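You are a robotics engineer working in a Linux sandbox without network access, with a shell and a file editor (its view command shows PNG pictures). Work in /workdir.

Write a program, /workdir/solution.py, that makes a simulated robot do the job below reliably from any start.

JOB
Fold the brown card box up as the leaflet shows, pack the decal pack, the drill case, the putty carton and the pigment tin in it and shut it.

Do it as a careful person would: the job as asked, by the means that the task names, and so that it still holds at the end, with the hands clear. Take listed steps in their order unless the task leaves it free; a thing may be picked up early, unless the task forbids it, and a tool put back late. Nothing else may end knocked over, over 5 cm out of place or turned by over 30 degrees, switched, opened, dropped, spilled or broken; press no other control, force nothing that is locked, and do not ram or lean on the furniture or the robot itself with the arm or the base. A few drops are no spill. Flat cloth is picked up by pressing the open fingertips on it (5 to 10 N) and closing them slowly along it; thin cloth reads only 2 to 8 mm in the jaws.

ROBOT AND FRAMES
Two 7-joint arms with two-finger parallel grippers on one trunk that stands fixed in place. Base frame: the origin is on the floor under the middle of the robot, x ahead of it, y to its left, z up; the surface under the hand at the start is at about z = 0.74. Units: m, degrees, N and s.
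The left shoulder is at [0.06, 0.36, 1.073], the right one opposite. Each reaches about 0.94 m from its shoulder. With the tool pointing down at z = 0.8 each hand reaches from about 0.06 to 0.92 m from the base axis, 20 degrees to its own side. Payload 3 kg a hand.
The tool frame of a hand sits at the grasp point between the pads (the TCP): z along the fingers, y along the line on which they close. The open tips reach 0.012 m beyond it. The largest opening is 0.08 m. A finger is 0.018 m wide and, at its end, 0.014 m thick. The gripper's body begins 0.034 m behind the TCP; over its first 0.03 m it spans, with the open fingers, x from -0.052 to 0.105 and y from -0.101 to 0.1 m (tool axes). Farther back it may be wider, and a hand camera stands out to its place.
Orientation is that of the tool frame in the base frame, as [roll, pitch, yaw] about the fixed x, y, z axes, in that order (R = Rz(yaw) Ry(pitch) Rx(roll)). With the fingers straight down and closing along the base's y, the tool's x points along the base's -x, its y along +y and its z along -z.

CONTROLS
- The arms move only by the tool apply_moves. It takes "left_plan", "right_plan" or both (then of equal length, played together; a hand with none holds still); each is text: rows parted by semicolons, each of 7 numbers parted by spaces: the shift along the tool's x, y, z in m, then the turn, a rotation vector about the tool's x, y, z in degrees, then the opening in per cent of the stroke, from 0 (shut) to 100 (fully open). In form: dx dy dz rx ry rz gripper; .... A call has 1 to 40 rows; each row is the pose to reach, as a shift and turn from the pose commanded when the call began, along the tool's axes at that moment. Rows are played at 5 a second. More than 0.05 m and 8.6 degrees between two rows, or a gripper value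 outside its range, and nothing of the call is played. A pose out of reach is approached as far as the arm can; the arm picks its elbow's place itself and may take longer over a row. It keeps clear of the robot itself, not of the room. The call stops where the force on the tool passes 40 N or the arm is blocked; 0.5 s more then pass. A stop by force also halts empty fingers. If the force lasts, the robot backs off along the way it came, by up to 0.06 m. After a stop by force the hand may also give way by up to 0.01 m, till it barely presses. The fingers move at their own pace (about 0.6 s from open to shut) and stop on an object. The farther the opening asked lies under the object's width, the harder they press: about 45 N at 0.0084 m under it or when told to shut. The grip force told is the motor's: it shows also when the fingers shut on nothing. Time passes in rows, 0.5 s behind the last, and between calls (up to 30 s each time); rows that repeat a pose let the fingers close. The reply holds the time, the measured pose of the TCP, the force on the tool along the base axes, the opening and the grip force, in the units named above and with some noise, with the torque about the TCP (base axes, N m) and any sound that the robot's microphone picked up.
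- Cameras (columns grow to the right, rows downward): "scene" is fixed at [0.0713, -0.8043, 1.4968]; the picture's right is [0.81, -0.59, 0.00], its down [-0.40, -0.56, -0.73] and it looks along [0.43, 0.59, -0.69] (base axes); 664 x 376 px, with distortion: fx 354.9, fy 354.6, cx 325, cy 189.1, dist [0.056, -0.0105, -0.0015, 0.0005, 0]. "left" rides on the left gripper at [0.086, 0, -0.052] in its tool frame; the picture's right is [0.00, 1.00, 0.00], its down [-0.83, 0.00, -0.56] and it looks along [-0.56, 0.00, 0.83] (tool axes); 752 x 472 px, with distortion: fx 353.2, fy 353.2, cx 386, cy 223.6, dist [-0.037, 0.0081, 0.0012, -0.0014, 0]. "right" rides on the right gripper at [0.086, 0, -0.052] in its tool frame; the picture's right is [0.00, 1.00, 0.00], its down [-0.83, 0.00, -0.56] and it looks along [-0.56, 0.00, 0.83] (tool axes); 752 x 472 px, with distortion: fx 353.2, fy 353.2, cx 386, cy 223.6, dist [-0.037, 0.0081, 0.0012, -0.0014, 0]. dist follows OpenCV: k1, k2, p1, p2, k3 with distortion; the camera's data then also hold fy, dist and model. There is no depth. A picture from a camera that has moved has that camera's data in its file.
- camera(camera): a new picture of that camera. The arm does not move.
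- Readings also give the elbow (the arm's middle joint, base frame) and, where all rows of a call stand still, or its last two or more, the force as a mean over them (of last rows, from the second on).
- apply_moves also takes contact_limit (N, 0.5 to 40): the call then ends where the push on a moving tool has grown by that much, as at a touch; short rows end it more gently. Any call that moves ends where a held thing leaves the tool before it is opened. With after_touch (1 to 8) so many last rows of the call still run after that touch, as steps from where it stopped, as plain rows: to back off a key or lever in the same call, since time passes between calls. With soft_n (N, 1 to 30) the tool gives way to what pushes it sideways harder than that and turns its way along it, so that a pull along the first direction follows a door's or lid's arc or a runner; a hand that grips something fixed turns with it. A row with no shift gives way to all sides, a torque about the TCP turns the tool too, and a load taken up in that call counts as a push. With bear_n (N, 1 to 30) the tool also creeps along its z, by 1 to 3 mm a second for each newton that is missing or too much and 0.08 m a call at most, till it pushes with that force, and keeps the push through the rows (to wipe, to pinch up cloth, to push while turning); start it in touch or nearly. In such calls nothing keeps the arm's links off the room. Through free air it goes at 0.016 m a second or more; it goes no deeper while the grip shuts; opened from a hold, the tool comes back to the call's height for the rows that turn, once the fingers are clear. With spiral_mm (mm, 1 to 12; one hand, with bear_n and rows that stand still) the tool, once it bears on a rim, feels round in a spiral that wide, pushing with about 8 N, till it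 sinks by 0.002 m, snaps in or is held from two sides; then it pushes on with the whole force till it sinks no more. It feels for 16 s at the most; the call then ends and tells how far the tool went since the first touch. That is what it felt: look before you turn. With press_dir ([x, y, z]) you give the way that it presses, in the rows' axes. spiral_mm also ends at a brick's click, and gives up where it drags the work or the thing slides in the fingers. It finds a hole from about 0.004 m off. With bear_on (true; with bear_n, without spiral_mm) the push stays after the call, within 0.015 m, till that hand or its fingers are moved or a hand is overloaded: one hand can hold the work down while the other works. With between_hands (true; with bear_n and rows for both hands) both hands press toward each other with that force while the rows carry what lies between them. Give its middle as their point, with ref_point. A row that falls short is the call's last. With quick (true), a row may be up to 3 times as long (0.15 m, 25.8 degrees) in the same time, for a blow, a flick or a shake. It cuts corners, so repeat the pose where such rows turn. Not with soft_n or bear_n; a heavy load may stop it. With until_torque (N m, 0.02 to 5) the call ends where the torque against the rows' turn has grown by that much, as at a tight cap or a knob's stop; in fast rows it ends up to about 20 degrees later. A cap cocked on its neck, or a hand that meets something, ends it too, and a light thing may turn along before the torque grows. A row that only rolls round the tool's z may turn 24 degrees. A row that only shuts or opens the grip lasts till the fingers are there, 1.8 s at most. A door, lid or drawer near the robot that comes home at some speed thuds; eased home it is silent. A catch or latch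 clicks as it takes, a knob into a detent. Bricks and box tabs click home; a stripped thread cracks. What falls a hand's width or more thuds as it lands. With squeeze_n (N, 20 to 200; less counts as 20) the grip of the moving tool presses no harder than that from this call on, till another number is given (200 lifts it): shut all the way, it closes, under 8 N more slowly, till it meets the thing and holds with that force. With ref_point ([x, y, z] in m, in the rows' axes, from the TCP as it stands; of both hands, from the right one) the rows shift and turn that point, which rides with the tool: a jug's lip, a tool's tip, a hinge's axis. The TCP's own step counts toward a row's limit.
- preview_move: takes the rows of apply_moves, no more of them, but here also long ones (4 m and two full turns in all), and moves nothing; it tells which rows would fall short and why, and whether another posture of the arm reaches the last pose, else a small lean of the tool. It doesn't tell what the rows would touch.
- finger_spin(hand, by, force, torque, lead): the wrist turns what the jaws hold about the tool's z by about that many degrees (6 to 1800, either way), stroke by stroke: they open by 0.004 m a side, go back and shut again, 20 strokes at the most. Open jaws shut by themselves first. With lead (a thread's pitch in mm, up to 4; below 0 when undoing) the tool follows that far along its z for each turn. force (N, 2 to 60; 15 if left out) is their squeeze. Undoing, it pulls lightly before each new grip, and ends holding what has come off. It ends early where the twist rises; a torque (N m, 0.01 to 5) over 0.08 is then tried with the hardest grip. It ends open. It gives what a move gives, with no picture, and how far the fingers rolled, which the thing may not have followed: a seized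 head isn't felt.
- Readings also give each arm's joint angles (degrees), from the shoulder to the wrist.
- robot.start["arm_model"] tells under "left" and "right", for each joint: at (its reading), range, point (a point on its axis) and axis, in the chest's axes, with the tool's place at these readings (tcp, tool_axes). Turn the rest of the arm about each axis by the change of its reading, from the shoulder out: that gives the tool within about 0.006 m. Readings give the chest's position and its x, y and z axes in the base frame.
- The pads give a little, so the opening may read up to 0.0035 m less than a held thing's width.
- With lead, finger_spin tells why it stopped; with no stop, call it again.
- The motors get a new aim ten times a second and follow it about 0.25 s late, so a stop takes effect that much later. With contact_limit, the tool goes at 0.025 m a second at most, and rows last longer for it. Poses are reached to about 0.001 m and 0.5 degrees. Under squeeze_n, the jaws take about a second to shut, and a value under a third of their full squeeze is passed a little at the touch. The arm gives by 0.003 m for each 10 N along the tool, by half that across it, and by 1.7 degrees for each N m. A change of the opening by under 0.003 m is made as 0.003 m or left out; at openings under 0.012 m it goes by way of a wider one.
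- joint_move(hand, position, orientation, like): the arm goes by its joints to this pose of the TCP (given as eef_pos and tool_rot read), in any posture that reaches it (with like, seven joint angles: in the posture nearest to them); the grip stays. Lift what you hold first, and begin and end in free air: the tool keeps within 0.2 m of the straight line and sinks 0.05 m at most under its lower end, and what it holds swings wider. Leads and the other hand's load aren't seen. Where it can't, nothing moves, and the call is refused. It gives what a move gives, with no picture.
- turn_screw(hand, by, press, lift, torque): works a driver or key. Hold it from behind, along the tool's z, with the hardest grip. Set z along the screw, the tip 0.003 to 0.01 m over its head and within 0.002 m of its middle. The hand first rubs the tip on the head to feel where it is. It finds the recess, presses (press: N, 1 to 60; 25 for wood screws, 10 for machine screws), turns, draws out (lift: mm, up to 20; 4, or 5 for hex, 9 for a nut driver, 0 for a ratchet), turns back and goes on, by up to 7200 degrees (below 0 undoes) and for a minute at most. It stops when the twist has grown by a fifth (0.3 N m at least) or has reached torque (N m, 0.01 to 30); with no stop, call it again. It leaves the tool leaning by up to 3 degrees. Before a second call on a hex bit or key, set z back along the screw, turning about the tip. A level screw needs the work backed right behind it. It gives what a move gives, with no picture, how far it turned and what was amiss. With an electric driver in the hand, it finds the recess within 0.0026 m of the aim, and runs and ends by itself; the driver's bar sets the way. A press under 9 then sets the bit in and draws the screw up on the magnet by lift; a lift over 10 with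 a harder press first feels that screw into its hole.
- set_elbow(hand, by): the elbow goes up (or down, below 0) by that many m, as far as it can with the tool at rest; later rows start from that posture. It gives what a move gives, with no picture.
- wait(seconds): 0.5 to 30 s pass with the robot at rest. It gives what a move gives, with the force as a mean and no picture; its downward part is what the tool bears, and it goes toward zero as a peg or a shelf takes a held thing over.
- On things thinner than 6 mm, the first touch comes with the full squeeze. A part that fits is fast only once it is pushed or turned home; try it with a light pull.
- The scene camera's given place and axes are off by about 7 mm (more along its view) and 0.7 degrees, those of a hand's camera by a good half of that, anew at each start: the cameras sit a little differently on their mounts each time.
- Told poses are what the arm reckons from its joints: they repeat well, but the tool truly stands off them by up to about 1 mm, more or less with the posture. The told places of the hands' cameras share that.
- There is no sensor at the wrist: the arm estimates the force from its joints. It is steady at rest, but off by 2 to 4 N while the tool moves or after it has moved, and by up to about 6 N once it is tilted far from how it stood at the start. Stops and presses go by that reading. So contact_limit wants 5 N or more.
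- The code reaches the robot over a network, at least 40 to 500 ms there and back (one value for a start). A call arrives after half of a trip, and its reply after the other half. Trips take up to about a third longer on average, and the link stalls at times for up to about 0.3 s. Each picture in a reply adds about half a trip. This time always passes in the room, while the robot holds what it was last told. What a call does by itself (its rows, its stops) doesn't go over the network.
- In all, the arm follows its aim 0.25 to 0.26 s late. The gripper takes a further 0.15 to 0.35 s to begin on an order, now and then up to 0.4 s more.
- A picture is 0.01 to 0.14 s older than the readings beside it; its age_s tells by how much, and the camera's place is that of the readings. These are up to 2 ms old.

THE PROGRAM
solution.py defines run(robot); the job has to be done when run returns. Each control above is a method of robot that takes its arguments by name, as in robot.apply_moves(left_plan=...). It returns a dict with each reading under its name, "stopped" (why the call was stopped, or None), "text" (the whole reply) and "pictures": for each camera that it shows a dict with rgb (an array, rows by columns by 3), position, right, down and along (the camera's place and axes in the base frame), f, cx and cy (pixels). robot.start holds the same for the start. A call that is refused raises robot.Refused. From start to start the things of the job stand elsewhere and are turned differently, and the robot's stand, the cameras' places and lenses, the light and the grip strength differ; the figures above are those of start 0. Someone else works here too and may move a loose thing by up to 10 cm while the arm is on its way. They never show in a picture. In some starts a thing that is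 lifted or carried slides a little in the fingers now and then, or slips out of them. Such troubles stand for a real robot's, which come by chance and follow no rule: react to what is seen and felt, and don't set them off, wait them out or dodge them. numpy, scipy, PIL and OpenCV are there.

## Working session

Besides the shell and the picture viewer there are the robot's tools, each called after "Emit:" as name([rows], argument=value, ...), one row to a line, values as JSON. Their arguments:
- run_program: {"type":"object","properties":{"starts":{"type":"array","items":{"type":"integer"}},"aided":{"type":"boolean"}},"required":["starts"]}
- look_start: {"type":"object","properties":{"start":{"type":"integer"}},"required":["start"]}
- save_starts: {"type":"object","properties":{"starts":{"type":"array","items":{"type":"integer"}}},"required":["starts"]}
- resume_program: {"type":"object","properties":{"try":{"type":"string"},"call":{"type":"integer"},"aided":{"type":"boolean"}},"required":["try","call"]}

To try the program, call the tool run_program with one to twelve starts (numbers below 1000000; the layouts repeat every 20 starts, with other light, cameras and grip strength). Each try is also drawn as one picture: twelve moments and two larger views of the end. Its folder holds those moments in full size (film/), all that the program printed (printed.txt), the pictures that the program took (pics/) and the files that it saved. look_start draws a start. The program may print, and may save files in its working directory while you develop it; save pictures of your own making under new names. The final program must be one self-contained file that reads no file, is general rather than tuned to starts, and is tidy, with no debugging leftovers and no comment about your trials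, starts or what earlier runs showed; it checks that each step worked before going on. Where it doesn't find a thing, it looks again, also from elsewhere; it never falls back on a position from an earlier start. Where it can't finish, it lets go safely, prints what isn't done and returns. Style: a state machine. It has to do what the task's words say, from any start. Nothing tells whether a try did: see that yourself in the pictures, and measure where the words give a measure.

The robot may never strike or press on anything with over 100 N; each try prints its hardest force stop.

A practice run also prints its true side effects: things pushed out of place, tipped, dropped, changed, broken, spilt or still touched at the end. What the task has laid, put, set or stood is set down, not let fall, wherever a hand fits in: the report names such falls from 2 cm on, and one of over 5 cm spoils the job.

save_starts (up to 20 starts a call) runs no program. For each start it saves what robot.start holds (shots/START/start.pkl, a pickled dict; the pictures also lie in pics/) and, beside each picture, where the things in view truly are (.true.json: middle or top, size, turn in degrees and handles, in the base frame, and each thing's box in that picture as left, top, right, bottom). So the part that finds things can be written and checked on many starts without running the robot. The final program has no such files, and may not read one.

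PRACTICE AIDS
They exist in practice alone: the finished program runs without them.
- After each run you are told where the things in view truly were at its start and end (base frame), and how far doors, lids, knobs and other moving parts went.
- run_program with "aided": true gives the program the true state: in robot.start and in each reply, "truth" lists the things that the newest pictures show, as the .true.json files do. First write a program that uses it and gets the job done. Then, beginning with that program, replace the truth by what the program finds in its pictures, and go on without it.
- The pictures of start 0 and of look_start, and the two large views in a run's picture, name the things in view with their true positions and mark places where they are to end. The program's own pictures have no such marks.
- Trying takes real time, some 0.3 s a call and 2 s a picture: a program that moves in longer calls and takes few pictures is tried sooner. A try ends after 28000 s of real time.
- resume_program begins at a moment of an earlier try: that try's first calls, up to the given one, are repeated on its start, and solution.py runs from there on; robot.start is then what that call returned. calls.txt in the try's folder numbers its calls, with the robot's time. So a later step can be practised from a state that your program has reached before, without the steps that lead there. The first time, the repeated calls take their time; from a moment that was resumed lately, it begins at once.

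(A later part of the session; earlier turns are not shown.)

```bash
cd /workdir && cat src/e_item.py
```

```text
# The things to pack: length, width and height; where each goes in the box and how it is turned there;
# how far along from its middle it is gripped; and how much a pixel's redness and warmth look like its colour.
Item = namedtuple("Item", "size slot grip colour")
ITEMS = {"decal pack": Item((66, 40, 16), (-40, -11, 0), 0, lambda red, warm: np.minimum(warm / 2 - red - 0.1, warm)),
         "drill case": Item((58, 36, 17), (42, -13, 0), 0, lambda red, warm: np.minimum(-warm - 0.08, 0.08 - red)),
         "pigment tin": Item((39, 39, 18), (39, 36, 90), 0, lambda red, warm: np.minimum(red - 0.3, red - warm - 0.15)),
         "putty carton": Item((82, 26, 18), (-26, 42, 0), 12, lambda red, warm: np.minimum(red + warm / 2 - 0.66, warm - 0.45))}
Thing = namedtuple("Thing", "frame solid")
Load = namedtuple("Load", "grip solid along")
BOARD, FLOOR = 8, 3     # the heights of the board that the things lie on and of the box's floor


class Solid:
    """The shape of a thing to pack that lies flat, or stands on edge, on a support of a given height."""

    radius = 45

    def __init__(self, name, support, on_edge=False):
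        self.name, self.support, self.on_edge = name, support, on_edge
        self.length, across, thick = ITEMS[name].size
        self.width, self.height = (thick, across) if on_edge else (across, thick)
        self.round, self.grip_height = self.length == self.width, support + thick - 8
        square = np.array([(1, 1), (-1, 1), (-1, -1), (1, -1), (1, 1)])
        self.face = np.array([(cos(a), sin(a)) for a in range(0, 361, 30)]) if self.length == across else square
        self.middles, self.alongs = pieces_of([(square if on_edge else self.face) * (self.length / 2, self.width / 2)], support, 13)

    def lines(self, eye):
        """Its outline as seen from eye: along the foot of the sides that face it, and along the top of the others."""
        if self.on_edge:
            corners = np.array([(x, y, z + 1) for x, z in self.face for y in (-1, 1)]) * (self.length, self.width, self.height) / 2
            shadow = eye[:2] + (corners[:, :2] - eye[:2]) / (1 - corners[:, 2:] / (eye[2] - self.support))
            hull = cv2.convexHull(np.float32(shadow))[:, 0]
            middles, alongs = pieces_of([np.vstack([hull, hull[0]])], self.support, 13)
            return middles, alongs, np.zeros(len(middles), bool)
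        behind = (np.cross(self.alongs, UP) * (eye - self.middles)).sum(1, keepdims=True) < 0
        return self.middles + behind * self.height * UP, self.alongs, np.zeros(len(behind), bool)

    def image(self, view):
        return np.clip(ITEMS[self.name].colour(view.redness, view.warmth) / 0.25, -0.5, 0.5)

    @staticmethod
    def evidence(match, _):
        """Its colour ends at its outline."""
        return 10 * gaussian_filter1d(match, 4, order=1)

    def clearance(self, points):
        """How far points of its frame lie beside it."""
        if self.round:
            return np.linalg.norm(points[..., :2], axis=-1) - self.width / 2
        return (np.abs(points[..., :2]) - (self.length / 2, self.width / 2)).max(-1)


def colour_spots(view, name):
    """The frames of the patches in a picture that have a thing's colour and about its size."""
    (length, width, height), colour = ITEMS[name].size, ITEMS[name].colour
    grid = grid_of(np.arange(150, 950, 2.5), np.arange(-650, 620, 2.5))
    match, shown = view.plan(colour(view.redness, view.warmth), grid, BOARD + height - 3)
    mask = cv2.morphologyEx(np.uint8(shown & (match > 0)), cv2.MORPH_CLOSE, np.ones((7, 7)))
    frames = []
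    for outline in cv2.findContours(mask, cv2.RETR_EXTERNAL, cv2.CHAIN_APPROX_SIMPLE)[0]:
        (x, y), sides, angle = cv2.minAreaRect(np.float32(grid[outline[:, 0, 1], outline[:, 0, 0]]))
        if 0.25 < sides[0] * sides[1] / (length * width) < 3 and max(sides) < length + 45:
            frames.append(Frame(x, y, angle + 90 * (sides[0] < sides[1])))
    return frames


def fit_solid(view, frame, solid):
    """The frame near this one at which a thing's edges show best, and their mean evidence."""
    for reach, swing in ((12, 20), (5, 8), (2, 2.5)):
        frame, total, _ = vote([view], frame, solid, reach, 0 if solid.round else swing)
    return frame, total / len(solid.lines(frame.from_base(view.eye))[0])


def in_box(box, frame):
    return all(np.abs(box.from_base(frame.origin)[:2]) < (85, 65))


def off_box(x, y):
    """How far points of the box's frame keep outside its walls."""
    return np.maximum(np.abs(x) - 94, np.abs(y) - 74).min()


def support_under(view, frame, solid, box):
    """The height of what a thing lies on: the box's floor, the grey board or the bare table."""
    if in_box(box, frame):
        return FLOOR
    warmth, shown = view.read(view.warmth, view.pixels(frame.to_base(solid.middles + 16 * np.cross(solid.alongs, UP))[None]))
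    return BOARD if (shown & (warmth < 0.22)).mean() > 0.3 else 0


def room_for(points, others):
    """How far these points keep from the other things."""
    return min([other.solid.clearance(other.frame.from_base(points)).min() for other in others] + [20])


def body_room(frame, solid, others, box):
    """How far a thing at this frame keeps from the others and, in the box, from where the wings and the flap go in."""
    points = frame.to_base(np.vstack([solid.middles + k * solid.alongs for k in (-6.5, 6.5)] + [solid.middles / 2]))
    x, y, _ = box.from_base(points).T
    walls = min(79 - np.abs(x).max(), y.min() + 53, 62 - y.max())
    return min(room_for(points, others), walls if in_box(box, frame) else off_box(x, y))


def finger_room(grip, gap, others, box):
    """How far the fingers, open by gap, keep from the other things and from the walls of the box."""
    tips = grip.to_base([(x, side * (gap / 2 + y), 0) for side in (-1, 1) for x in (-9, 0, 9) for y in (0, 7, 14)])
    x, y, _ = box.from_base(grip.to_base([(x, side * (gap / 2 + 27), 0) for side in (-1, 1) for x in (-10, 10)])).T
    walls = min(91 - np.abs(x).max(), y.min() + 64, (np.where(np.abs(x) > 29, 65, 90) - y).min())
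    return min(room_for(tips, others), walls if in_box(box, grip) else off_box(x, y))


def handy(frame):
    """The frame, turned by half a turn where that suits the left wrist better."""
    return Frame(frame.x, frame.y, 45 + (frame.yaw - 45) % 180)


def best_grip(thing, others, box):
    """The grip across a thing's width that has most room: that room, the grip, its offset along the thing and the slack."""
    solid, wish = thing.solid, ITEMS[thing.solid.name].grip
    frame, choices = handy(thing.frame), []
    for change, slack in product((0, -1, 1, -2, 2, -3, 3), (12, 7)):
        along = 0 if solid.round else wish + 5 * change
        grip = Frame(frame.x, frame.y, 135 + 25 * change) if solid.round else frame.beside(along, 0)
        room = finger_room(grip, solid.width + slack, others, box)
        choices.append((min(room, 2.5) + slack / 4 - 0.3 * abs(change), room, grip, along, slack))
    return max(choices, key=lambda choice: choice[0])[1:]


def free_spot(thing, others, box, table):
    """The nearest frame on the same support at which the fingers get round a thing both ways; None if it can't be taken there."""
    solid = thing.solid
    if solid.length > 70 or finger_room(thing.frame.beside(0, 0, 90), solid.length + 10, others, box) < -2:
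        return None
    for x, y in sorted(product(range(-80, 81, 8), repeat=2), key=np.linalg.norm):
        frame = thing.frame.beside(x, y)
        bare = table.clearance(frame.to_base(solid.middles * 0.6))
        if ((bare.max() < 0 if solid.support == BOARD else bare.min() > 20) and body_room(frame, solid, others, box) > 4
                and finger_room(frame, solid.width + 12, others, box) > 5
                and finger_room(frame.beside(0, 0, 90), solid.length + 10, others, box) > 2):
            return frame
    return None


def free_slot(solid, along, others, box):
    """The frame in the box, as near to a thing's own slot as may be, where it and the fingers have room."""
    def cost(x, y, yaw):
        frame = box.beside(x, y, -yaw)
        fingers = finger_room(frame.beside(along, 0), solid.width + 7, others, box)
        tight = max(2.5 - body_room(frame, solid, others, box), 0) + max(1 - fingers, 0)
        return tight ** 2 + np.hypot(x - slot[0], y - slot[1]) / 4 + (yaw != slot[2])

    slot = ITEMS[solid.name].slot
    places = [(slot[0] + x, slot[1] + y, slot[2]) for x, y in product(range(-6, 7), repeat=2)]
    x, y, yaw = min(places + list(product(range(-64, 65, 4), range(-40, 49, 4), (0, 90))), key=lambda place: cost(*place))
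    return box.beside(x, y, -yaw)
```

```bash
cd /workdir && cat src/e_look.py
```

```text
def outcome(step):
    """The panels that a step moves, each with the angle that it should leave and the range in which it may lie instead."""
    name, side = step
    wall = "side wall", side
    if name == "side crease":
        return {wall: (17, 0, 100)}
    if name == "side wall":
        return {wall: (87, 0, 120), ("back ear", side): (-14, -36, 20), ("front ear", side): (-14, -36, 20)}
    if name.endswith("ear"):
        return {step: (94, -30, 130), wall: (87, 78, 96)}
    if name in ("front wall", "inner wall"):
        front, top, inner = (48, 48, 5) if name == "front wall" else (90, 79, 100)
        return {("front wall", 0): (front, 0, 90), ("wall top", 0): (top, 0, 100), ("inner wall", 0): (inner, 0, 105)} | {
            ("side wall", each): (88, 83, 91) for each in (-1, 1)}
    if name == "lid press":
        return {("back wall", 0): (88, 80, 92), ("lid", 0): (94, 60, 96)}
    if name == "lid":
        return {("back wall", 0): (88, 30, 92), step: (93, 0, 96), ("flap", 0): (87, 10, 100)}
    return {step: {"wing": (100, 0, 130), "flap": (52, 0, 100), "back wall": (41, 0, 90)}[name]} if step in PANELS else {}


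class Eyes:
    """Takes the pictures and keeps what they have shown: the panels' angles and where the things to pack lie."""

    def __init__(self, robot, arms):
        self.robot, self.arms = robot, arms
        self.fixes, self.groups = {hand: np.zeros(6) for hand in HANDS}, []
        self.angles = dict.fromkeys(PANELS, 0.0)
        self.things, self.dropped = {}, set()
        self.store = None       # about the middle of the board

    def view(self, picture, hand, carrying=False):
        return View(picture, hand, {each: (self.arms.pose(each), self.arms.gap(each)) for each in HANDS}, self.fixes, carrying)

    def look(self, *hands, carrying=False):
        return [self.view(self.robot.camera(camera=hand)["pictures"][hand], hand, carrying) for hand in hands]

    def expected(self, loose):
        return self.angles | {key: limits[0] for key, limits in loose.items()}

    def sure_part(self, loose):
        """The card without the edges of the panels that may lie at any angle."""
        return Card(self.expected(loose),
                    [member for key, (_, low, high) in loose.items() if high - low > 20 for member in family(key)])

    def size_up(self, view, box, card):
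        """vote() for a camera whose mount isn't known yet. Moves the camera along its view till the card has the right size."""
        def trial(depth):
            fix[2] = depth
            return vote([view], vote([view], box, card, 14, 2)[0], card, 4, 1.5)

        fix = self.fixes[view.hand]
        before, trials = fix[2], {depth: trial(depth) for depth in (fix[2], *range(-18, 19, 4))}
        best = max(trials, key=lambda depth: trials[depth][1] - 0.1 * abs(depth))
        fix[2] = best if trials[best][2] > 0.105 else before
        return trials[best]

    def locate(self, views, box, loose):
        """The frame of the box if it shows near this one, else None. Reads the angles of the loose panels."""
        card = self.sure_part(loose)
        box = vote(views, vote(views, box, card, 22, 6)[0], card, 4, 1.5)[0]
        guesses = [read_angles(views, box, start, loose) for start in (self.expected(loose), self.angles)]
        angles = read_angles(views, box, max(guesses, key=lambda guess: guess[1])[0], loose)[0]
        card, found = Card(angles), []
        for view in views:
            own, total, mean = vote([view], box, card, 4, 1.5) if len(self.groups) > 1 else self.size_up(view, box, card)
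            if total > 6 and mean > 0.105:
                found.append((view, edge_marks(view, own, card)))
        if not found:
            return None
        self.angles = angles
        if len(found) < 2 or len(self.groups) > 6:
            return fit([(box, found)])[0]
        if len(self.groups) == 1 and not loose and self.groups[0][0].near(box, 12):
            found += self.groups.pop()[1]
        groups = self.groups + [(box, found)]
        self.groups = [(frame, marks) for frame, (_, marks) in zip(fit(groups, HANDS), groups)]
        return self.groups[-1][0]

    def search(self, views, box, loose):
        """The frame of the box if it shows anywhere around this one, else None."""
        card, shifts = self.sure_part(loose), np.arange(-120, 121, 48)
        trials = [vote(views, Frame(box.x + x, box.y + y, box.yaw + yaw), card, 25, 6)
                  for x, y, yaw in product(shifts, shifts, range(-36, 37, 12))]
        trials = [vote(views, frame, card, 6, 3) for frame, _, _ in sorted(trials, key=lambda trial: -trial[1])[:12]]
        return self.locate(views, max(trials, key=lambda trial: trial[1])[0], loose)

    def sight(self, views, box, table):
        """Notes where the things to pack show in these pictures. Gives the names of those that do."""
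        def possible(view, frame):
            hidden = card.hides(box.from_base([frame.to_base((0, 0, 21))]), box.from_base(view.eye))[0]
            return not hidden and (self.store is None or frame.near(self.store, 190) or table.clearance(frame.origin[None])[0] > 0)

        card, seen = Card(self.angles), []
        for name in ITEMS:
            known = [self.things[name].frame] if name in self.things else []
            spots = [(view, frame) for view in views for frame in colour_spots(view, name) + known if possible(view, frame)]
            poses = [(False, 0)] + [(True, yaw) for yaw in range(0, 180, 45) if name in self.dropped]
            found = [(*fit_solid(view, frame.beside(0, 0, yaw), Solid(name, FLOOR if in_box(box, frame) else BOARD, on_edge)), on_edge, view)
                     for (view, frame), (on_edge, yaw) in product(spots, poses)]
            frame, score, on_edge, view = max(found, key=lambda each: each[1] - 0.05 * each[2], default=(None, 0, False, None))
            if score > (0.4 if known and frame and not frame.near(known[0], 25) else 0.24):
                solid = Solid(name, support_under(view, frame, Solid(name, BOARD, on_edge), box), on_edge)
                self.things[name] = Thing(fit_solid(view, frame, solid)[0], solid)
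                seen.append(name)
            if self.store is None and len(self.things) > 1:
                self.store = Frame(*np.mean([thing.frame.origin[:2] for thing in self.things.values()], 0), 0)
        return seen
```

```bash
cd /workdir && cat src/f_job.py
```

```text
LID_STEPS = ("wing", "flap", "back wall")
# The least angles at which panels count as folded.
LEAST = {"side crease": 8, "side wall": 77, "back ear": 72, "front ear": 72, "wing": 72, "flap": 30, "back wall": 25}
# Where the left and the right hand look down on the table from.
SURVEYS = [((555, 170), (555, -230)), ((480, 60), (480, -400)), ((640, 260), (640, -140))]


class Job:
    """The state machine: each state is a method that gives the name of the next state."""

    def __init__(self, robot):
        self.robot = robot
        self.arms = Arms(robot)
        self.hands, self.eyes = Folder(self.arms), Eyes(robot, self.arms)
        self.todo = STEPS + [(name, 0) for name in ITEMS] + [("lid", 0), ("lid press", 0)]
        self.done, self.tries, self.tried = [], Counter(), False
        self.table, self.views = None, []
        self.opener, self.holder, self.pinches = "right", None, 0
        self.load, self.slots = None, {}

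    def run(self):
        state, troubles = "survey", 0
        while state != "end":
            try:
                state = getattr(self, state)()
            except (Trouble, self.robot.Refused) as trouble:
                print("%s: %s" % (state, trouble))
                troubles += 1
                state = "end" if state == "leave" else "back_off" if troubles < 25 else "leave"
        if self.todo:
            print("Not done: " + ", ".join(dict.fromkeys(name for name, _ in self.todo)))
        else:
            print("The box is folded, packed and shut.")

    @property
    def box(self):
        return self.hands.box

    @property
    def worker(self):
        """The hand that does the step at hand."""
        if len(self.done) < 2:
            return self.opener
        return "right" if self.todo[0][0] in ("side crease", "side wall", "back ear") + LID_STEPS else "left"

    @property
    def slope(self):
        """How steeply the inner wall stands."""
        return sum(self.eyes.angles[key] for key in family(("front wall", 0)))

    def move(self, hand, ways, **options):
        self.arms.move(**{hand: ways}, **options)

    # Looking

    def look(self, *hands):
        for hand in hands:
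            if self.arms.tip(hand)[2] > TABLE + 155:
                self.arms.untwist(hand)
        self.arms.settle(*hands)
        self.views = self.eyes.look(*hands, carrying=bool(self.load))
        return self.views

    def locate(self, views, widely=False):
        """Finds the box in these pictures and reads the panels that the last try may have moved."""
        find = self.eyes.search if widely else self.eyes.locate
        box = find(views, self.box, outcome(self.todo[0]) if self.tried else {})
        self.hands.box = box or self.box
        return bool(box)

    def sight(self):
        return self.eyes.sight(self.views, self.box, self.table)

    def watching(self, hand):
        """The way from which a hand looks at the step at hand."""
        name, side = self.todo[0]
        if ("back wall", 0) in self.done or name == "back wall" and self.tried:
            return self.hands.watch(hand, 60) if hand == "left" else self.hands.astride(34, 0, 240)
        if name in LID_STEPS:
            return self.hands.watch(hand, 250, height=160) if hand == "right" else self.hands.watch(hand, 70)
        if name == "side crease" and hand == self.worker:
            return self.hands.watch(hand, 120, 70 * side)
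        return self.hands.watch(hand, 70, 40 * side) if hand == self.worker else self.hands.watch(hand, 190, height=170, lean=8)

    def watch(self, hand):
        """Has one hand look at the box; tells whether it lies about where it did."""
        self.move(hand, [self.watching(hand)], roughly=True)
        return self.locate(self.look(hand))

    def stand_back(self):
        """Takes both hands off the box and up to where they see it."""
        self.arms.move(**{hand: self.hands.let_go(hand) + [self.watching(hand)] for hand in HANDS}, roughly=True)
        self.holder = None

    def overview(self, spots):
        """Has the left hand, or both, look down from high over these spots."""
        ways = {hand: [self.arms.shifted(hand, (0, 0, max(0, TABLE + 350 - self.arms.aim[hand][0][2]))),
                       BASE.way((*spot, 460), (-1, 0), (34, 0), gap=80, rest=1)] for hand, spot in zip(HANDS, spots)}
        self.arms.move(**ways, roughly=True)
        return self.look(*ways)

    def seek(self, name):
        """Finds a thing to pack and looks at it from close by."""
        lookouts = [spots[:1] for spots in SURVEYS] + [((self.box.x, self.box.y + 60),), 90, 180, 250]
        for _ in range(12):
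            thing = self.eyes.things.get(name)
            if thing:
                over = Frame(thing.frame.x, thing.frame.y, 135) if thing.solid.round else handy(thing.frame)
                self.move("left", [over.way((0, 0, 140), (1, 0), gap=60, rest=1)], roughly=True)
            elif not lookouts:
                break
            elif isinstance(lookout := lookouts.pop(0), tuple):
                self.overview(lookout)
            elif self.eyes.store:
                over = Frame(self.eyes.store.x, self.eyes.store.y, lookout)
                self.move("left", [over.way((40, 0, 200), (1, 0), gap=80, rest=1)], roughly=True)
            self.look("left")
            if name not in self.sight():
                self.eyes.things.pop(name, None)
            elif thing and self.eyes.things[name].frame.near(thing.frame, 25):
                return self.eyes.things[name]
        raise Trouble("the %s is not to be seen" % name)

    def made(self, step):
        """Whether the last pictures show a step done."""
        (name, side), angles = step, self.eyes.angles
        front, lid = angles["front wall", 0], angles["back wall", 0] + angles["lid", 0]
        if name in ITEMS:
            if name not in self.slots or name not in self.sight():
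                return False
            thing = self.eyes.things[name]
            return thing.frame.near(self.box.beside(*self.slots[name]), 12) and body_room(*thing, [], self.box) > -4
        if name == "front wall":
            return front > 33 and self.slope > 78
        if name == "inner wall":
            return front > 83 and angles["inner wall", 0] > 60 and (self.arms.clicks >= 2 or self.pinches > 1)
        if name.startswith("lid"):
            return lid > (155 if name == "lid" else 173)
        return angles[("side wall", side) if name == "side crease" else step] > LEAST[name]

    # The states

    def survey(self):
        """Finds the flat blank and maps the table."""
        seen = [self.eyes.view(self.robot.start["pictures"][hand], hand)
                for hand in HANDS if hand in self.robot.start["pictures"] and not self.views]
        for spots in SURVEYS:
            seen += self.overview(spots)
            self.hands.box, score = max((find_blank([view]) for view in self.views), key=lambda found: found[1])
            if score > 0.6 and self.locate(self.views):
                self.table = Table(seen, self.box)
                self.sight()
                self.choose_opener()
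                return "find_box"
        raise Trouble("the flat box is not to be seen")

    def choose_opener(self):
        self.opener, side = first_wall(self.table, self.box)
        self.todo[:4] = [(name, side * each) for name, each in STEPS[:4]]

    def find_box(self):
        """Looks at the box with both hands clear of it, and from farther up where it is not as expected."""
        self.stand_back()
        if self.locate(self.look(*HANDS)):
            return "check"
        self.tries["search"] += 1
        if not (self.locate(self.views, widely=True) or any(self.locate(self.overview(spots), widely=True) for spots in SURVEYS)):
            raise Trouble("the box is not to be seen")
        if not self.done and not self.tried:
            self.choose_opener()
        return "find_box" if self.tries["search"] < 10 else "leave"

    def check(self):
        """Sees whether the step that was tried has worked, and goes on to the next one or tries again."""
        step = self.todo[0]
        if self.tried and self.made(step):
            self.done.append(self.todo.pop(0))
            if not step[0].startswith("side"):
                self.eyes.angles |= {key: angle for key, (angle, low, high) in outcome(step).items() if high - low > 20}
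        elif self.tried and len(self.views) < 2 and step[0] not in ITEMS:
            return "find_box"
        elif self.tried and (step[0] == "inner wall" and self.slope < 125 or step[0] == "lid press" and not self.made(self.done[-1])):
            self.todo.insert(0, self.done.pop())
        self.tried = False
        if not self.todo:
            return "leave"
        self.tries[self.todo[0]] += 1
        name = self.todo[0][0]
        if self.tries[self.todo[0]] > 7:
            return "leave"
        return "pick" if name in ITEMS else "shut" if name.startswith("lid") else "grip" if name in LID_STEPS else "place"

    def place(self):
        """Slides the card to where the hands have room for the step."""
        walls = [side for name, side in self.done if name == "side wall"]
        place = walls and self.tries["slide", self.todo[0]] < 3 and work_place(self.table, self.box, self.todo)
        if not place:
            return "hold"
        self.tries["slide", self.todo[0]] += 1
        hand, side, path = slide_plan(self.table, self.box, place, walls)
        other = OTHER[hand]
        self.stand_back()
        away = -OUTWARD[other]
        aside = max(away * frame.to_base((side * 92, 0, 0))[1] for frame in path + [self.box]) + 290
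        self.move(other, [BASE.way((480, away * aside, 230), (0, away), gap=80)], roughly=True)
        self.hands.slide(hand, side, path)
        self.tries[self.todo[0]] -= 1
        return "find_box"

    def hold(self):
        """Has the idle hand hold the card down, and looks where it then lies."""
        (name, side), worker, holder = self.todo[0], self.worker, OTHER[self.worker]
        if self.holder == worker:
            self.stand_back()
            if not self.locate(self.look(*HANDS)):
                return "find_box"
        if self.holder != holder:
            self.hands.hold(holder, *((side * (22 if self.done else -30), 59, 23, 28) if name == "side crease" else (0, 150, 15, 26)
                                      if name in ("side wall", "back ear") else (0, 205, 15, 21)))
            self.holder = holder
            if not self.watch(worker):
                return "find_box"
        return "fold"

    def grip(self):
        """Takes the tray by its front wall and brings it to where the lid can be worked."""
        place = work_place(self.table, self.box, self.todo)
        if self.holder != "left" or place:
            if self.holder != "left":
                self.hands.grip_tray()
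                self.holder = "left"
            self.move("right", self.hands.let_go("right") + [self.watching("right")], roughly=True)
            if place:
                self.hands.shift_tray(place, self.watching)
            if not self.locate(self.look("right")):
                raise Trouble("the lid is not where the grip should have it")
        return "fold"

    def fold(self):
        """Folds one panel, then looks at it."""
        (name, side), worker, hands = self.todo[0], self.worker, self.hands
        self.tried = True
        if name == "side crease":
            hands.side_crease(worker, side)
        elif name == "side wall":
            hands.side_wall(worker, side, self.eyes.angles["side wall", side])
        elif name.endswith("ear"):
            hands.ear(worker, side)
        elif name == "front wall":
            hands.front_wall(self.eyes.angles["front wall", 0], self.slope)
        elif name == "inner wall":
            hands.inner_wall(self.slope)
            self.pinches += 1
        elif name == "wing":
            hands.wing(side)
        elif name == "flap":
            hands.flap()
        else:
            hands.back_wall()
            hands.free_tray()
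        return "check" if name not in ("side crease", "side wall", "back wall") and self.watch(worker) else "find_box"

    def pick(self):
        """Grips a thing and lifts it. One that lies too close to another is first moved aside."""
        name = self.todo[0][0]
        thing = self.seek(name)
        solid, others = thing.solid, [other for other in self.eyes.things.values() if other is not thing]
        room, grip, along, slack = best_grip(thing, others, self.box)
        spot = room < 0.5 and free_spot(thing, others, self.box, self.table)
        if in_box(self.box, thing.frame) and (room < -1 and not spot or self.tries[self.todo[0]] > 5 or self.made(self.todo[0])):
            self.done.append(self.todo.pop(0))
            return "find_box"
        if spot:
            grip = handy(thing.frame.beside(0, 0, 90))
            self.load = Load(Frame(spot.x, spot.y, grip.yaw), solid, 0)
            self.hands.take(grip, solid.grip_height, solid.length, 10)
            self.unload()
            return "check"
        self.load = Load(grip, solid, along)
        self.hands.take(grip, solid.grip_height, solid.width, slack)
        return "put"

    def put(self):
        """Carries the thing over the box, makes sure that this is still there, and sets the thing down in it."""
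        name, before = self.todo[0][0], self.box
        others = [thing for each, thing in self.eyes.things.items() if each != name and in_box(self.box, thing.frame)]
        solid = Solid(name, FLOOR, self.load.solid.on_edge)
        slot = free_slot(solid, self.load.along, others, self.box)
        grip = slot.beside(self.load.along, 0)
        self.move("left", [grip.way((0, 0, CARRY), (1, 0), step=35, rest=1)], carrying=True)
        if not self.locate(self.look("left")) or not self.box.near(before, 7):
            raise Trouble("the box has been moved")
        self.hands.box = before
        self.slots[name], self.tried = before.from_base(slot.origin)[:2], True
        self.hands.set_down(grip, solid.grip_height)
        self.eyes.things[name], self.load = Thing(slot, solid), None
        return "check" if self.watch("left") else "find_box"

    def shut(self):
        """Brings the lid over and tucks its flap in, or presses it home."""
        self.tried = True
        if self.todo[0][0] == "lid":
            self.hands.shut()
        else:
            self.hands.press_lid()
        return "find_box"

    def unload(self):
        """Sets what the left hand holds down where it came from or was meant to go. Notes where to look for it next."""
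        (grip, solid, _), self.load = self.load, None
        self.arms.wait(0.5)
        self.arms.settle("left")
        tip, axes = self.arms.tip("left"), self.arms.aim["left"][1]
        if self.arms.gap("left") > 10 and self.arms.reading["left_finger_force"] > 8:
            self.move("left", [self.arms.shifted("left", (0, 0, TABLE + CARRY - tip[2]), step=15)], carrying=True)
            self.hands.set_down(grip, solid.grip_height)
        else:
            grip = Frame(*tip[:2], np.degrees(np.arctan2(axes[1, 0], axes[0, 0])))
            self.eyes.dropped.add(solid.name)
        self.eyes.things[solid.name] = Thing(grip, solid)

    def clear_hands(self):
        """Opens the fingers a little and draws each hand back and up, the one that holds the box last."""
        crowded = "other arm" in self.arms.heard
        if self.load:
            self.unload()
        for hand in sorted(HANDS, key=lambda each: each == self.holder) * 2:
            self.arms.settle(hand)
            point, axes = self.arms.aim[hand]
            if point[2] < TABLE + 120:
                toward = (self.arms.tip(OTHER[hand]) - point) * (1, 1, 0)
                back = np.array([0, 0, 1]) if axes[:, 2] @ toward < 0 or hand == self.holder else -axes[:, 2]
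                slack = 30 if self.todo and self.todo[0][0] == "front wall" else 12
                self.move(hand, [Way(point, axes, min(80, self.arms.gap(hand) + slack), rest=2), Way(point + 20 * back, axes, step=7),
                                 Way(point + 80 * back, axes, step=20)], roughly=True, squeeze_n=200)
        self.holder = None
        if crowded:
            self.arms.move(**{hand: [self.arms.shifted(hand, (0, -100 * OUTWARD[hand], 0), step=25)] for hand in HANDS}, roughly=True)

    def back_off(self):
        self.clear_hands()
        return "find_box" if self.table else "survey"

    def leave(self):
        self.clear_hands()
        return "end"
```

```bash
cd /workdir && cat src/a_motion.py src/b_view.py
```

```text
import re
from collections import Counter, namedtuple
from itertools import product

import cv2
import numpy as np
from scipy.ndimage import distance_transform_edt, gaussian_filter1d, map_coordinates
from scipy.spatial.transform import Rotation

HANDS = ("left", "right")
OTHER = {"left": "right", "right": "left"}
SHOULDERS = {"left": np.array([60, 360]), "right": np.array([60, -360])}
TABLE = 740.0                   # all lengths are in mm, all angles in degrees


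class Trouble(Exception):
    """A step did not work."""


def unit(v):
    v = np.asarray(v, float)
    return v / np.linalg.norm(v)


def cos(a):
    return np.cos(np.radians(a))


def sin(a):
    return np.sin(np.radians(a))


def turn(vector):
    """The rotation matrix of a rotation vector."""
    return Rotation.from_rotvec(np.asarray(vector, float), degrees=True).as_matrix()


def turn_of(matrix):
    return Rotation.from_matrix(matrix).as_rotvec(degrees=True)


def wrap(angle, period=360.0):
    return (angle + period / 2) % period - period / 2


class Way:
    """A pose of the TCP to pass, with the opening, the length of the rows to it and a pause."""

    def __init__(self, point, axes, gap=None, step=45.0, rest=0):
        self.point, self.axes, self.gap, self.step, self.rest = point, axes, gap, step, rest


class Frame:
    """A place and a heading on the table top."""

    def __init__(self, x, y, yaw):
        self.x, self.y, self.yaw = x, y, yaw
        self.origin = np.array([x, y, TABLE])
        self.axes = turn((0, 0, yaw))

    def to_base(self, points):
        return self.origin + np.asarray(points, float) @ self.axes.T

    def from_base(self, points):
        return (np.asarray(points, float) - self.origin) @ self.axes

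    def beside(self, x, y, yaw=0):
        """The frame that has this place and heading within this one."""
        return Frame(*self.to_base((x, y, 0))[:2], self.yaw + yaw)

    def near(self, other, distance):
        return np.linalg.norm(self.origin - other.origin) < distance

    def way(self, point, camera, lean=(0, 0), off=(0, 0), **how):
        """The way that brings a spot of the fingertips' plane to a point of this frame.

        camera: the side that the hand's camera is on; lean: how far the hand leans toward x and y;
        off: the spot, from the middle between the tips.
        """
        x = unit((camera[0], camera[1], 0))
        z = np.array([0, 0, -1.0])
        tilt = turn((-lean[1], lean[0], 0))
        tcp = np.asarray(point, float) + tilt @ (-off[0], -off[1], 12)
        return Way(self.to_base(tcp), self.axes @ tilt @ np.stack([x, np.cross(z, x), z], 1), **how)


class Arms:
    """Turns ways into rows and keeps track of the poses commanded."""

    def __init__(self, robot):
        self.robot = robot
        self.reading = robot.start
        self.aim = {hand: self.pose(hand) for hand in HANDS}
        self.asked = {hand: min(80.0, self.gap(hand)) for hand in HANDS}
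        self.heard, self.clicks = "", 0

    def pose(self, hand):
        angles = self.reading[hand + "_tool_rot"]
        return (1000 * np.array(self.reading[hand + "_eef_pos"]),
                Rotation.from_euler("xyz", angles, degrees=True).as_matrix())

    def tip(self, hand):
        point, axes = self.pose(hand)
        return point + 12 * axes[:, 2]

    def gap(self, hand):
        return 1000 * self.reading[hand + "_finger_gap"]

    def force(self, hand):
        return np.array(self.reading[hand + "_ft_force"])

    def rows(self, hand, ways):
        point, axes = self.aim[hand]
        gap, rows = self.asked[hand], []
        for way in ways:
            gap = gap if way.gap is None else way.gap
            swing = turn_of(axes.T @ way.axes)
            n = max(1, int(np.ceil(max(np.linalg.norm(way.point - point) / way.step,
                                       np.linalg.norm(swing) / 8.3) - 1e-6)))
            rows += [(point + (way.point - point) * k / n, axes @ turn(swing * k / n), gap)
                     for k in range(1, n + 1)]
            rows += rows[-1:] * way.rest
            point, axes = way.point, way.axes
        return rows

    def plan(self, hand, rows):
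        point, axes = self.aim[hand]
        return ";".join("%.5f %.5f %.5f %.3f %.3f %.3f %.1f"
                        % (*(axes.T @ (p - point) / 1000), *turn_of(axes.T @ r), gap / 0.8)
                        for p, r, gap in rows)

    def move(self, left=(), right=(), carrying=False, roughly=False, **options):
        """Plays the ways of one hand or of both; raises Trouble where they are cut short.

        Card that slides out from between the fingers also ends a call; the rest is then played.
        roughly: a hand in free air that comes as near as its arm can is near enough.
        """
        rows = {hand: self.rows(hand, ways) for hand, ways in zip(HANDS, (left, right)) if ways}
        self.heard = ""
        while any(rows.values()):
            count = min(40, max(map(len, rows.values())))
            part = {hand: (rows[hand] + (rows[hand][-1:] or [self.at(hand)]) * count)[:count] for hand in rows}
            self.reading = self.robot.apply_moves(
                **{hand + "_plan": self.plan(hand, part[hand]) for hand in part}, **options)
            self.heard += self.reading["text"]
            self.clicks += self.reading["text"].count("click")
            stop = self.reading["stopped"] or ("out of reach" in self.reading["text"] and "out of reach")
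            if stop:
                row = re.search(r"row (\d+).*left the tool", stop)
                done = min(count, int(row.group(1))) if row else count
                rest = {hand: self.at(hand) for hand in HANDS} | {hand: part[hand][done - 1] for hand in part}
                self.asked = {hand: rest[hand][2] for hand in HANDS}
                self.settle(*(HANDS if self.reading["stopped"] else part))
                if roughly and not self.reading["stopped"]:
                    return
                if carrying or not row:
                    raise Trouble("a move ended early (%s)" % stop.split(";")[0])
                rows = {hand: self.rows(hand, [Way(*rest[hand], step=4)]) + rows.get(hand, [])[done:] for hand in HANDS}
                continue
            for hand in part:
                self.aim[hand], self.asked[hand] = part[hand][-1][:2], part[hand][-1][2]
                rows[hand] = rows[hand][count:]

    def at(self, hand):
        return (*self.aim[hand], self.asked[hand])

    def settle(self, *hands):
        """Takes the measured poses of free hands as the commanded ones."""
        for hand in hands:
            self.aim[hand] = self.pose(hand)

    def shifted(self, hand, by, **how):
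        point, axes = self.aim[hand]
        return Way(point + np.asarray(by, float), axes, **how)

    def giving(self, hand, point):
        """How far the aim has to lie past a point for each newton of a push straight down on it."""
        back = SHOULDERS[hand] - point[:2]
        return np.r_[0.4 * unit(back), -1] * (0.27 + np.linalg.norm(back) / 2800)

    def untwist(self, hand):
        """Unwinds a shoulder or takes back an elbow that has wandered inward, the hand being high and in free air."""
        (point, axes), outward = self.pose(hand), 1 if hand == "left" else -1
        ahead = unit((point - 210 * axes[:, 2])[:2] - SHOULDERS[hand])
        elbow = 1000 * np.array(self.reading[hand + "_elbow"][:2]) - SHOULDERS[hand]
        angles = self.reading[hand + "_joint angles"]
        if outward * (ahead[1] * elbow[0] - ahead[0] * elbow[1]) < 45 and abs(angles[2]) < 32:
            return
        heading = np.degrees(np.arctan2(-outward * ahead[1], ahead[0]))
        roll = wrap(heading - np.degrees(np.arctan2(outward * axes[1, 0], -axes[0, 0])) + 45) - 45
        try:
            self.reading = self.robot.joint_move(
                hand=hand, position=list(self.reading[hand + "_eef_pos"]), orientation=list(self.reading[hand + "_tool_rot"]),
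                like=[float(angle) for angle in (heading, 15, 0, angles[3], 0, 40, roll)])
        except self.robot.Refused:
            return
        self.settle(hand)

    def wait(self, seconds):
        self.reading = self.robot.wait(seconds=seconds)

MOUNT_ERROR = np.array([3, 3, 5, 0.35, 0.35, 0.35])
# The corners of what a gripper hides, in its own axes: a finger's tip and knuckle, and the body.
FINGER = [list(product((-10, 10), (-2, 16), (13, -10))), [*product((-11, 11), (3, 26), (-10,)), *product((-12, 12), (3, 32), (-34,))]]
BODY = [list(product((-22, 22), (-98, 98), (-34, -110))), list(product((-50, 105), (-35, 35), (-45, -230)))]


class View:
    """A picture with the camera that took it. fix is the mount's error: a shift and a turn in the camera's axes."""

    def __init__(self, picture, hand, grippers, fixes, carrying=False):
        self.picture, self.hand, self.fixes = picture, hand, fixes
        self.rgb = picture["rgb"].astype(np.float32)
        self.shade, self.logs = np.log(self.rgb.mean(2) + 6), np.log(self.rgb + 6)
        red, green, blue = cv2.split(np.log(cv2.GaussianBlur(self.rgb, (0, 0), 1.2) + 4))
        self.redness, self.warmth = red - green, green - blue     # wood and card are warm, grey and white are not
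        self.told = 1000 * np.array(picture["position"]), np.stack([picture[k] for k in ("right", "down", "along")], 1)
        self.open = np.ones(self.shade.shape, np.uint8)
        for each, ((point, axes), gap) in grippers.items():
            parts = [[(x, side * (gap / 2 + y), z) for x, y, z in part] for side in (-1, 1) for part in FINGER]
            parts += BODY if each != hand else [list(product((-45, 45), (-gap / 2, gap / 2), (2, 22)))] * carrying
            for part in parts:
                outline = self.pixels(point + np.array(part) @ axes.T, np.zeros(6))
                outline = np.int32(outline[np.isfinite(outline[:, 0])])
                if len(outline):
                    cv2.fillConvexPoly(self.open, cv2.convexHull(outline), 0)
        self.open = cv2.erode(self.open, np.ones((25, 25), np.uint8), borderValue=1)

    @property
    def eye(self):
        return self.told[0] + self.told[1] @ self.fixes[self.hand][:3]

    def pixels(self, points, fix=None):
        fix = self.fixes[self.hand] if fix is None else fix
        p = ((points - self.told[0]) @ self.told[1] - fix[:3]) @ turn(fix[3:])
        depth = np.where(p[..., 2] > 1, p[..., 2], np.nan)
        a, b = p[..., 0] / depth, p[..., 1] / depth
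        k1, k2, p1, p2, k3 = self.picture.get("dist", np.zeros(5))
        r = np.where(a * a + b * b < 3, a * a + b * b, np.nan)
        scale = 1 + r * (k1 + r * (k2 + r * k3))
        return np.stack([self.picture["cx"] + self.picture["f"] * (a * scale + 2 * p1 * a * b + p2 * (r + 2 * a * a)),
                         self.picture["cy"] + self.picture.get("fy", self.picture["f"])
                         * (b * scale + 2 * p2 * a * b + p1 * (r + 2 * b * b))], -1)

    def read(self, image, pixels):
        """The image's values at these pixels, and which of them the picture shows."""
        if not pixels.size:
            return np.zeros(pixels.shape[:-1] + image.shape[2:]), np.zeros(pixels.shape[:-1], bool)
        flat = np.nan_to_num(pixels, nan=-9).astype(np.float32).reshape(-1, pixels.shape[-2], 2)
        values = cv2.remap(image, flat, None, cv2.INTER_LINEAR, borderMode=cv2.BORDER_REPLICATE)
        shown = cv2.remap(self.open, flat, None, cv2.INTER_NEAREST) > 0
        return values.reshape(pixels.shape[:-1] + image.shape[2:]), shown.reshape(pixels.shape[:-1])

    def plan(self, image, grid, height):
        """The image laid on a level plane, at the (x, y) of a grid."""
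        return self.read(image, self.pixels(np.dstack([grid, np.full(grid.shape[:2], TABLE + height)])))


def grid_of(xs, ys):
    return np.dstack(np.meshgrid(xs, ys, indexing="ij")).astype(float)


# The creases that show on the flat blank: the axis that each runs along, its place on the other one, its two ends.
CREASES = [(0, -71.5, -28, 28), (0, 71.5, -84, 84), (0, 125, -80, 80), (0, 257, -78, 78), (0, -124.8, -80, 80)] + [
    crease for side in (-1, 1) for crease in ((1, side * 91.5, -62, 62), (1, side * 87, 142, 246),
                                              (0, -68.3, side * 119 - 19, side * 119 + 19),
                                              (0, 68.3, side * 119 - 19, side * 119 + 19))]


def find_blank(views, around=(520, -170), reach=(440, 520), cell=2.5):
    """Searches the table for the blank's pattern of creases. Gives its frame and how well the pattern showed."""
    grid = grid_of(*(c + np.arange(-r, r + 1, cell) for c, r in zip(around, reach)))
    bends, weight = np.zeros((3,) + grid.shape[:2], np.float32), np.zeros(grid.shape[:2], np.float32)
    for view in views:
        shade, shown = view.plan(view.shade, grid, 3)
        shown = cv2.erode(np.uint8(shown & (view.plan(view.warmth, grid, 3)[0] > 0.17)), np.ones((5, 5), np.uint8))
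        shade = cv2.GaussianBlur(shade, (0, 0), 3.0 / cell)
        for bend, (rows, columns) in zip(bends, ((2, 0), (1, 1), (0, 2))):
            bend += shown * cv2.Sobel(shade, cv2.CV_32F, columns, rows) / 4
        weight += shown
    bends /= np.maximum(weight, 1)
    best = (0, None)
    for yaw in np.arange(0, 180, 1.5):
        c, s = cos(yaw), sin(yaw)
        across = (s * s * bends[0] - 2 * s * c * bends[1] + c * c * bends[2],
                  c * c * bends[0] + 2 * s * c * bends[1] + s * s * bends[2])
        pieces = [np.clip(sum(moved(bend, np.array(way) * k) for k in range(-3, 4)) / 7 / 0.008, -1, 1)
                  for bend, way in zip(across, ((c, s), (-s, c)))]
        for flip in (1, -1):
            score = np.zeros_like(weight)
            for axis, place, first, last in CREASES:
                for along in np.arange(first + 9, last - 8, 18):
                    x, y = (along, place) if axis == 0 else (place, along)
                    add_moved(score, pieces[axis], flip * np.array([c * x - s * y, s * x + c * y]) / cell)
            spot = np.unravel_index(score.argmax(), score.shape)
            if score[spot] > best[0]:
                best = score[spot], Frame(*grid[spot], yaw + (0 if flip > 0 else 180))
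    return best[1], best[0] / sum(len(np.arange(first + 9, last - 8, 18)) for _, _, first, last in CREASES)


def moved(image, by):
    return cv2.warpAffine(image, np.float32([[1, 0, -by[1]], [0, 1, -by[0]]]), image.shape[::-1])


def add_moved(total, image, by):
    (i, j), (n, m) = np.int32(np.round(by)), image.shape
    total[max(0, -i):n - max(0, i), max(0, -j):m - max(0, j)] += image[max(0, i):n - max(0, -i), max(0, j):m - max(0, -j)]


def fit(groups, mounts=()):
    """The frames that best suit the marks; a group is a frame and [(view, marks)] taken while the box lay still.

    The errors of the cameras' mounts that are named are fitted along.
    """
    fixes, count = groups[0][1][0][0].fixes, 3 * len(groups)

    def misses(values):
        trial = fixes | dict(zip(mounts, values[count:].reshape(-1, 6)))
        return [np.concatenate([((view.pixels(Frame(*pose).to_base(places), trial[view.hand]) - pixels) * normals).sum(1)
                                for view, (places, pixels, normals) in found])
                for pose, (_, found) in zip(values[:count].reshape(-1, 3), groups)]

    values = np.concatenate([(box.x, box.y, box.yaw) for box, _ in groups] + [fixes[hand] for hand in mounts])
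    trust = np.r_[np.zeros(count), np.tile(MOUNT_ERROR, len(mounts)) ** -2.0]
    for tolerance in (8, 4, 2, 1, 1, 1):
        miss = np.nan_to_num(np.concatenate(misses(values)))
        slopes = np.nan_to_num(np.stack([(np.concatenate(misses(values + step)) - miss) / 0.01
                                         for step in 0.01 * np.eye(len(values))], 1))
        weighted = slopes.T / (1 + (miss / tolerance) ** 2)
        values = values - np.linalg.solve(weighted @ slopes + np.diag(trust + 1e-3), weighted @ miss + trust * values)
    fixes.update(zip(mounts, values[count:].reshape(-1, 6)))
    return [Frame(*pose) for pose in values[:count].reshape(-1, 3)]


class Table:
    """What is known of the table top: its near edge and how far each spot is from anything that stands on it."""

    CORNER, CELL = np.array([120.0, -900.0]), 5.0

    def __init__(self, views, box):
        grid = grid_of(np.arange(self.CORNER[0], 1100, self.CELL), np.arange(self.CORNER[1], 600, self.CELL))
        card = box.to_base([(x, y, 3) for x in range(-80, 81, 20) for y in range(-160, 241, 20)])[None]
        bare, known = np.zeros(grid.shape[:2], bool), np.zeros(grid.shape[:2], bool)
        for view in views:
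            colours = np.dstack([view.warmth, view.shade])
            samples, shown = view.read(colours, view.pixels(card))
            if shown.sum() > 20:
                plan, seen = view.plan(colours, grid, 0)
                warmer, lighter = np.moveaxis(plan - np.median(samples[shown], 0), -1, 0)
                wood = seen & (warmer > -0.12 - np.clip(0.13 * lighter, -0.06, 0.05))
                bare |= cv2.morphologyEx(np.uint8(wood), cv2.MORPH_OPEN, np.ones((5, 5))) > 0
                known |= seen
        columns = np.flatnonzero(np.abs(grid[0, :, 1] - box.y) < 450)
        rise = gaussian_filter1d(np.where(known, bare - 0.5, 0)[:, columns], 2, axis=0, order=1)
        _, self.slope, self.edge = max(
            (map_coordinates(rise, [(edge + slope * grid[0, columns, 1] - self.CORNER[0]) / self.CELL,
                                    range(len(columns))], order=1).sum(), slope, edge)
            for slope in np.arange(-0.1, 0.101, 0.01) for edge in np.arange(150, box.x, 2.5))
        taken = known & ~bare & (self.inside(grid) > 25)
        taken = cv2.morphologyEx(np.uint8(taken), cv2.MORPH_OPEN, np.ones((3, 3)))
        for outline in cv2.findContours(taken, cv2.RETR_EXTERNAL, cv2.CHAIN_APPROX_SIMPLE)[0]:
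            hull = cv2.convexHull(outline)
            cv2.fillPoly(taken, [hull if cv2.contourArea(hull) < 1.4 * cv2.contourArea(outline) else outline], 1)
        taken = cv2.morphologyEx(taken, cv2.MORPH_CLOSE, cv2.getStructuringElement(cv2.MORPH_ELLIPSE, (21, 21)))
        self.room = self.CELL * (distance_transform_edt(1 - taken) - distance_transform_edt(taken))

    def inside(self, points):
        """How far points lie behind the near edge."""
        return points[..., 0] - self.edge - self.slope * points[..., 1]

    def clearance(self, points):
        cells = np.moveaxis((points[..., :2] - self.CORNER) / self.CELL, -1, 0)
        return map_coordinates(self.room, cells, order=1, mode="nearest")
```

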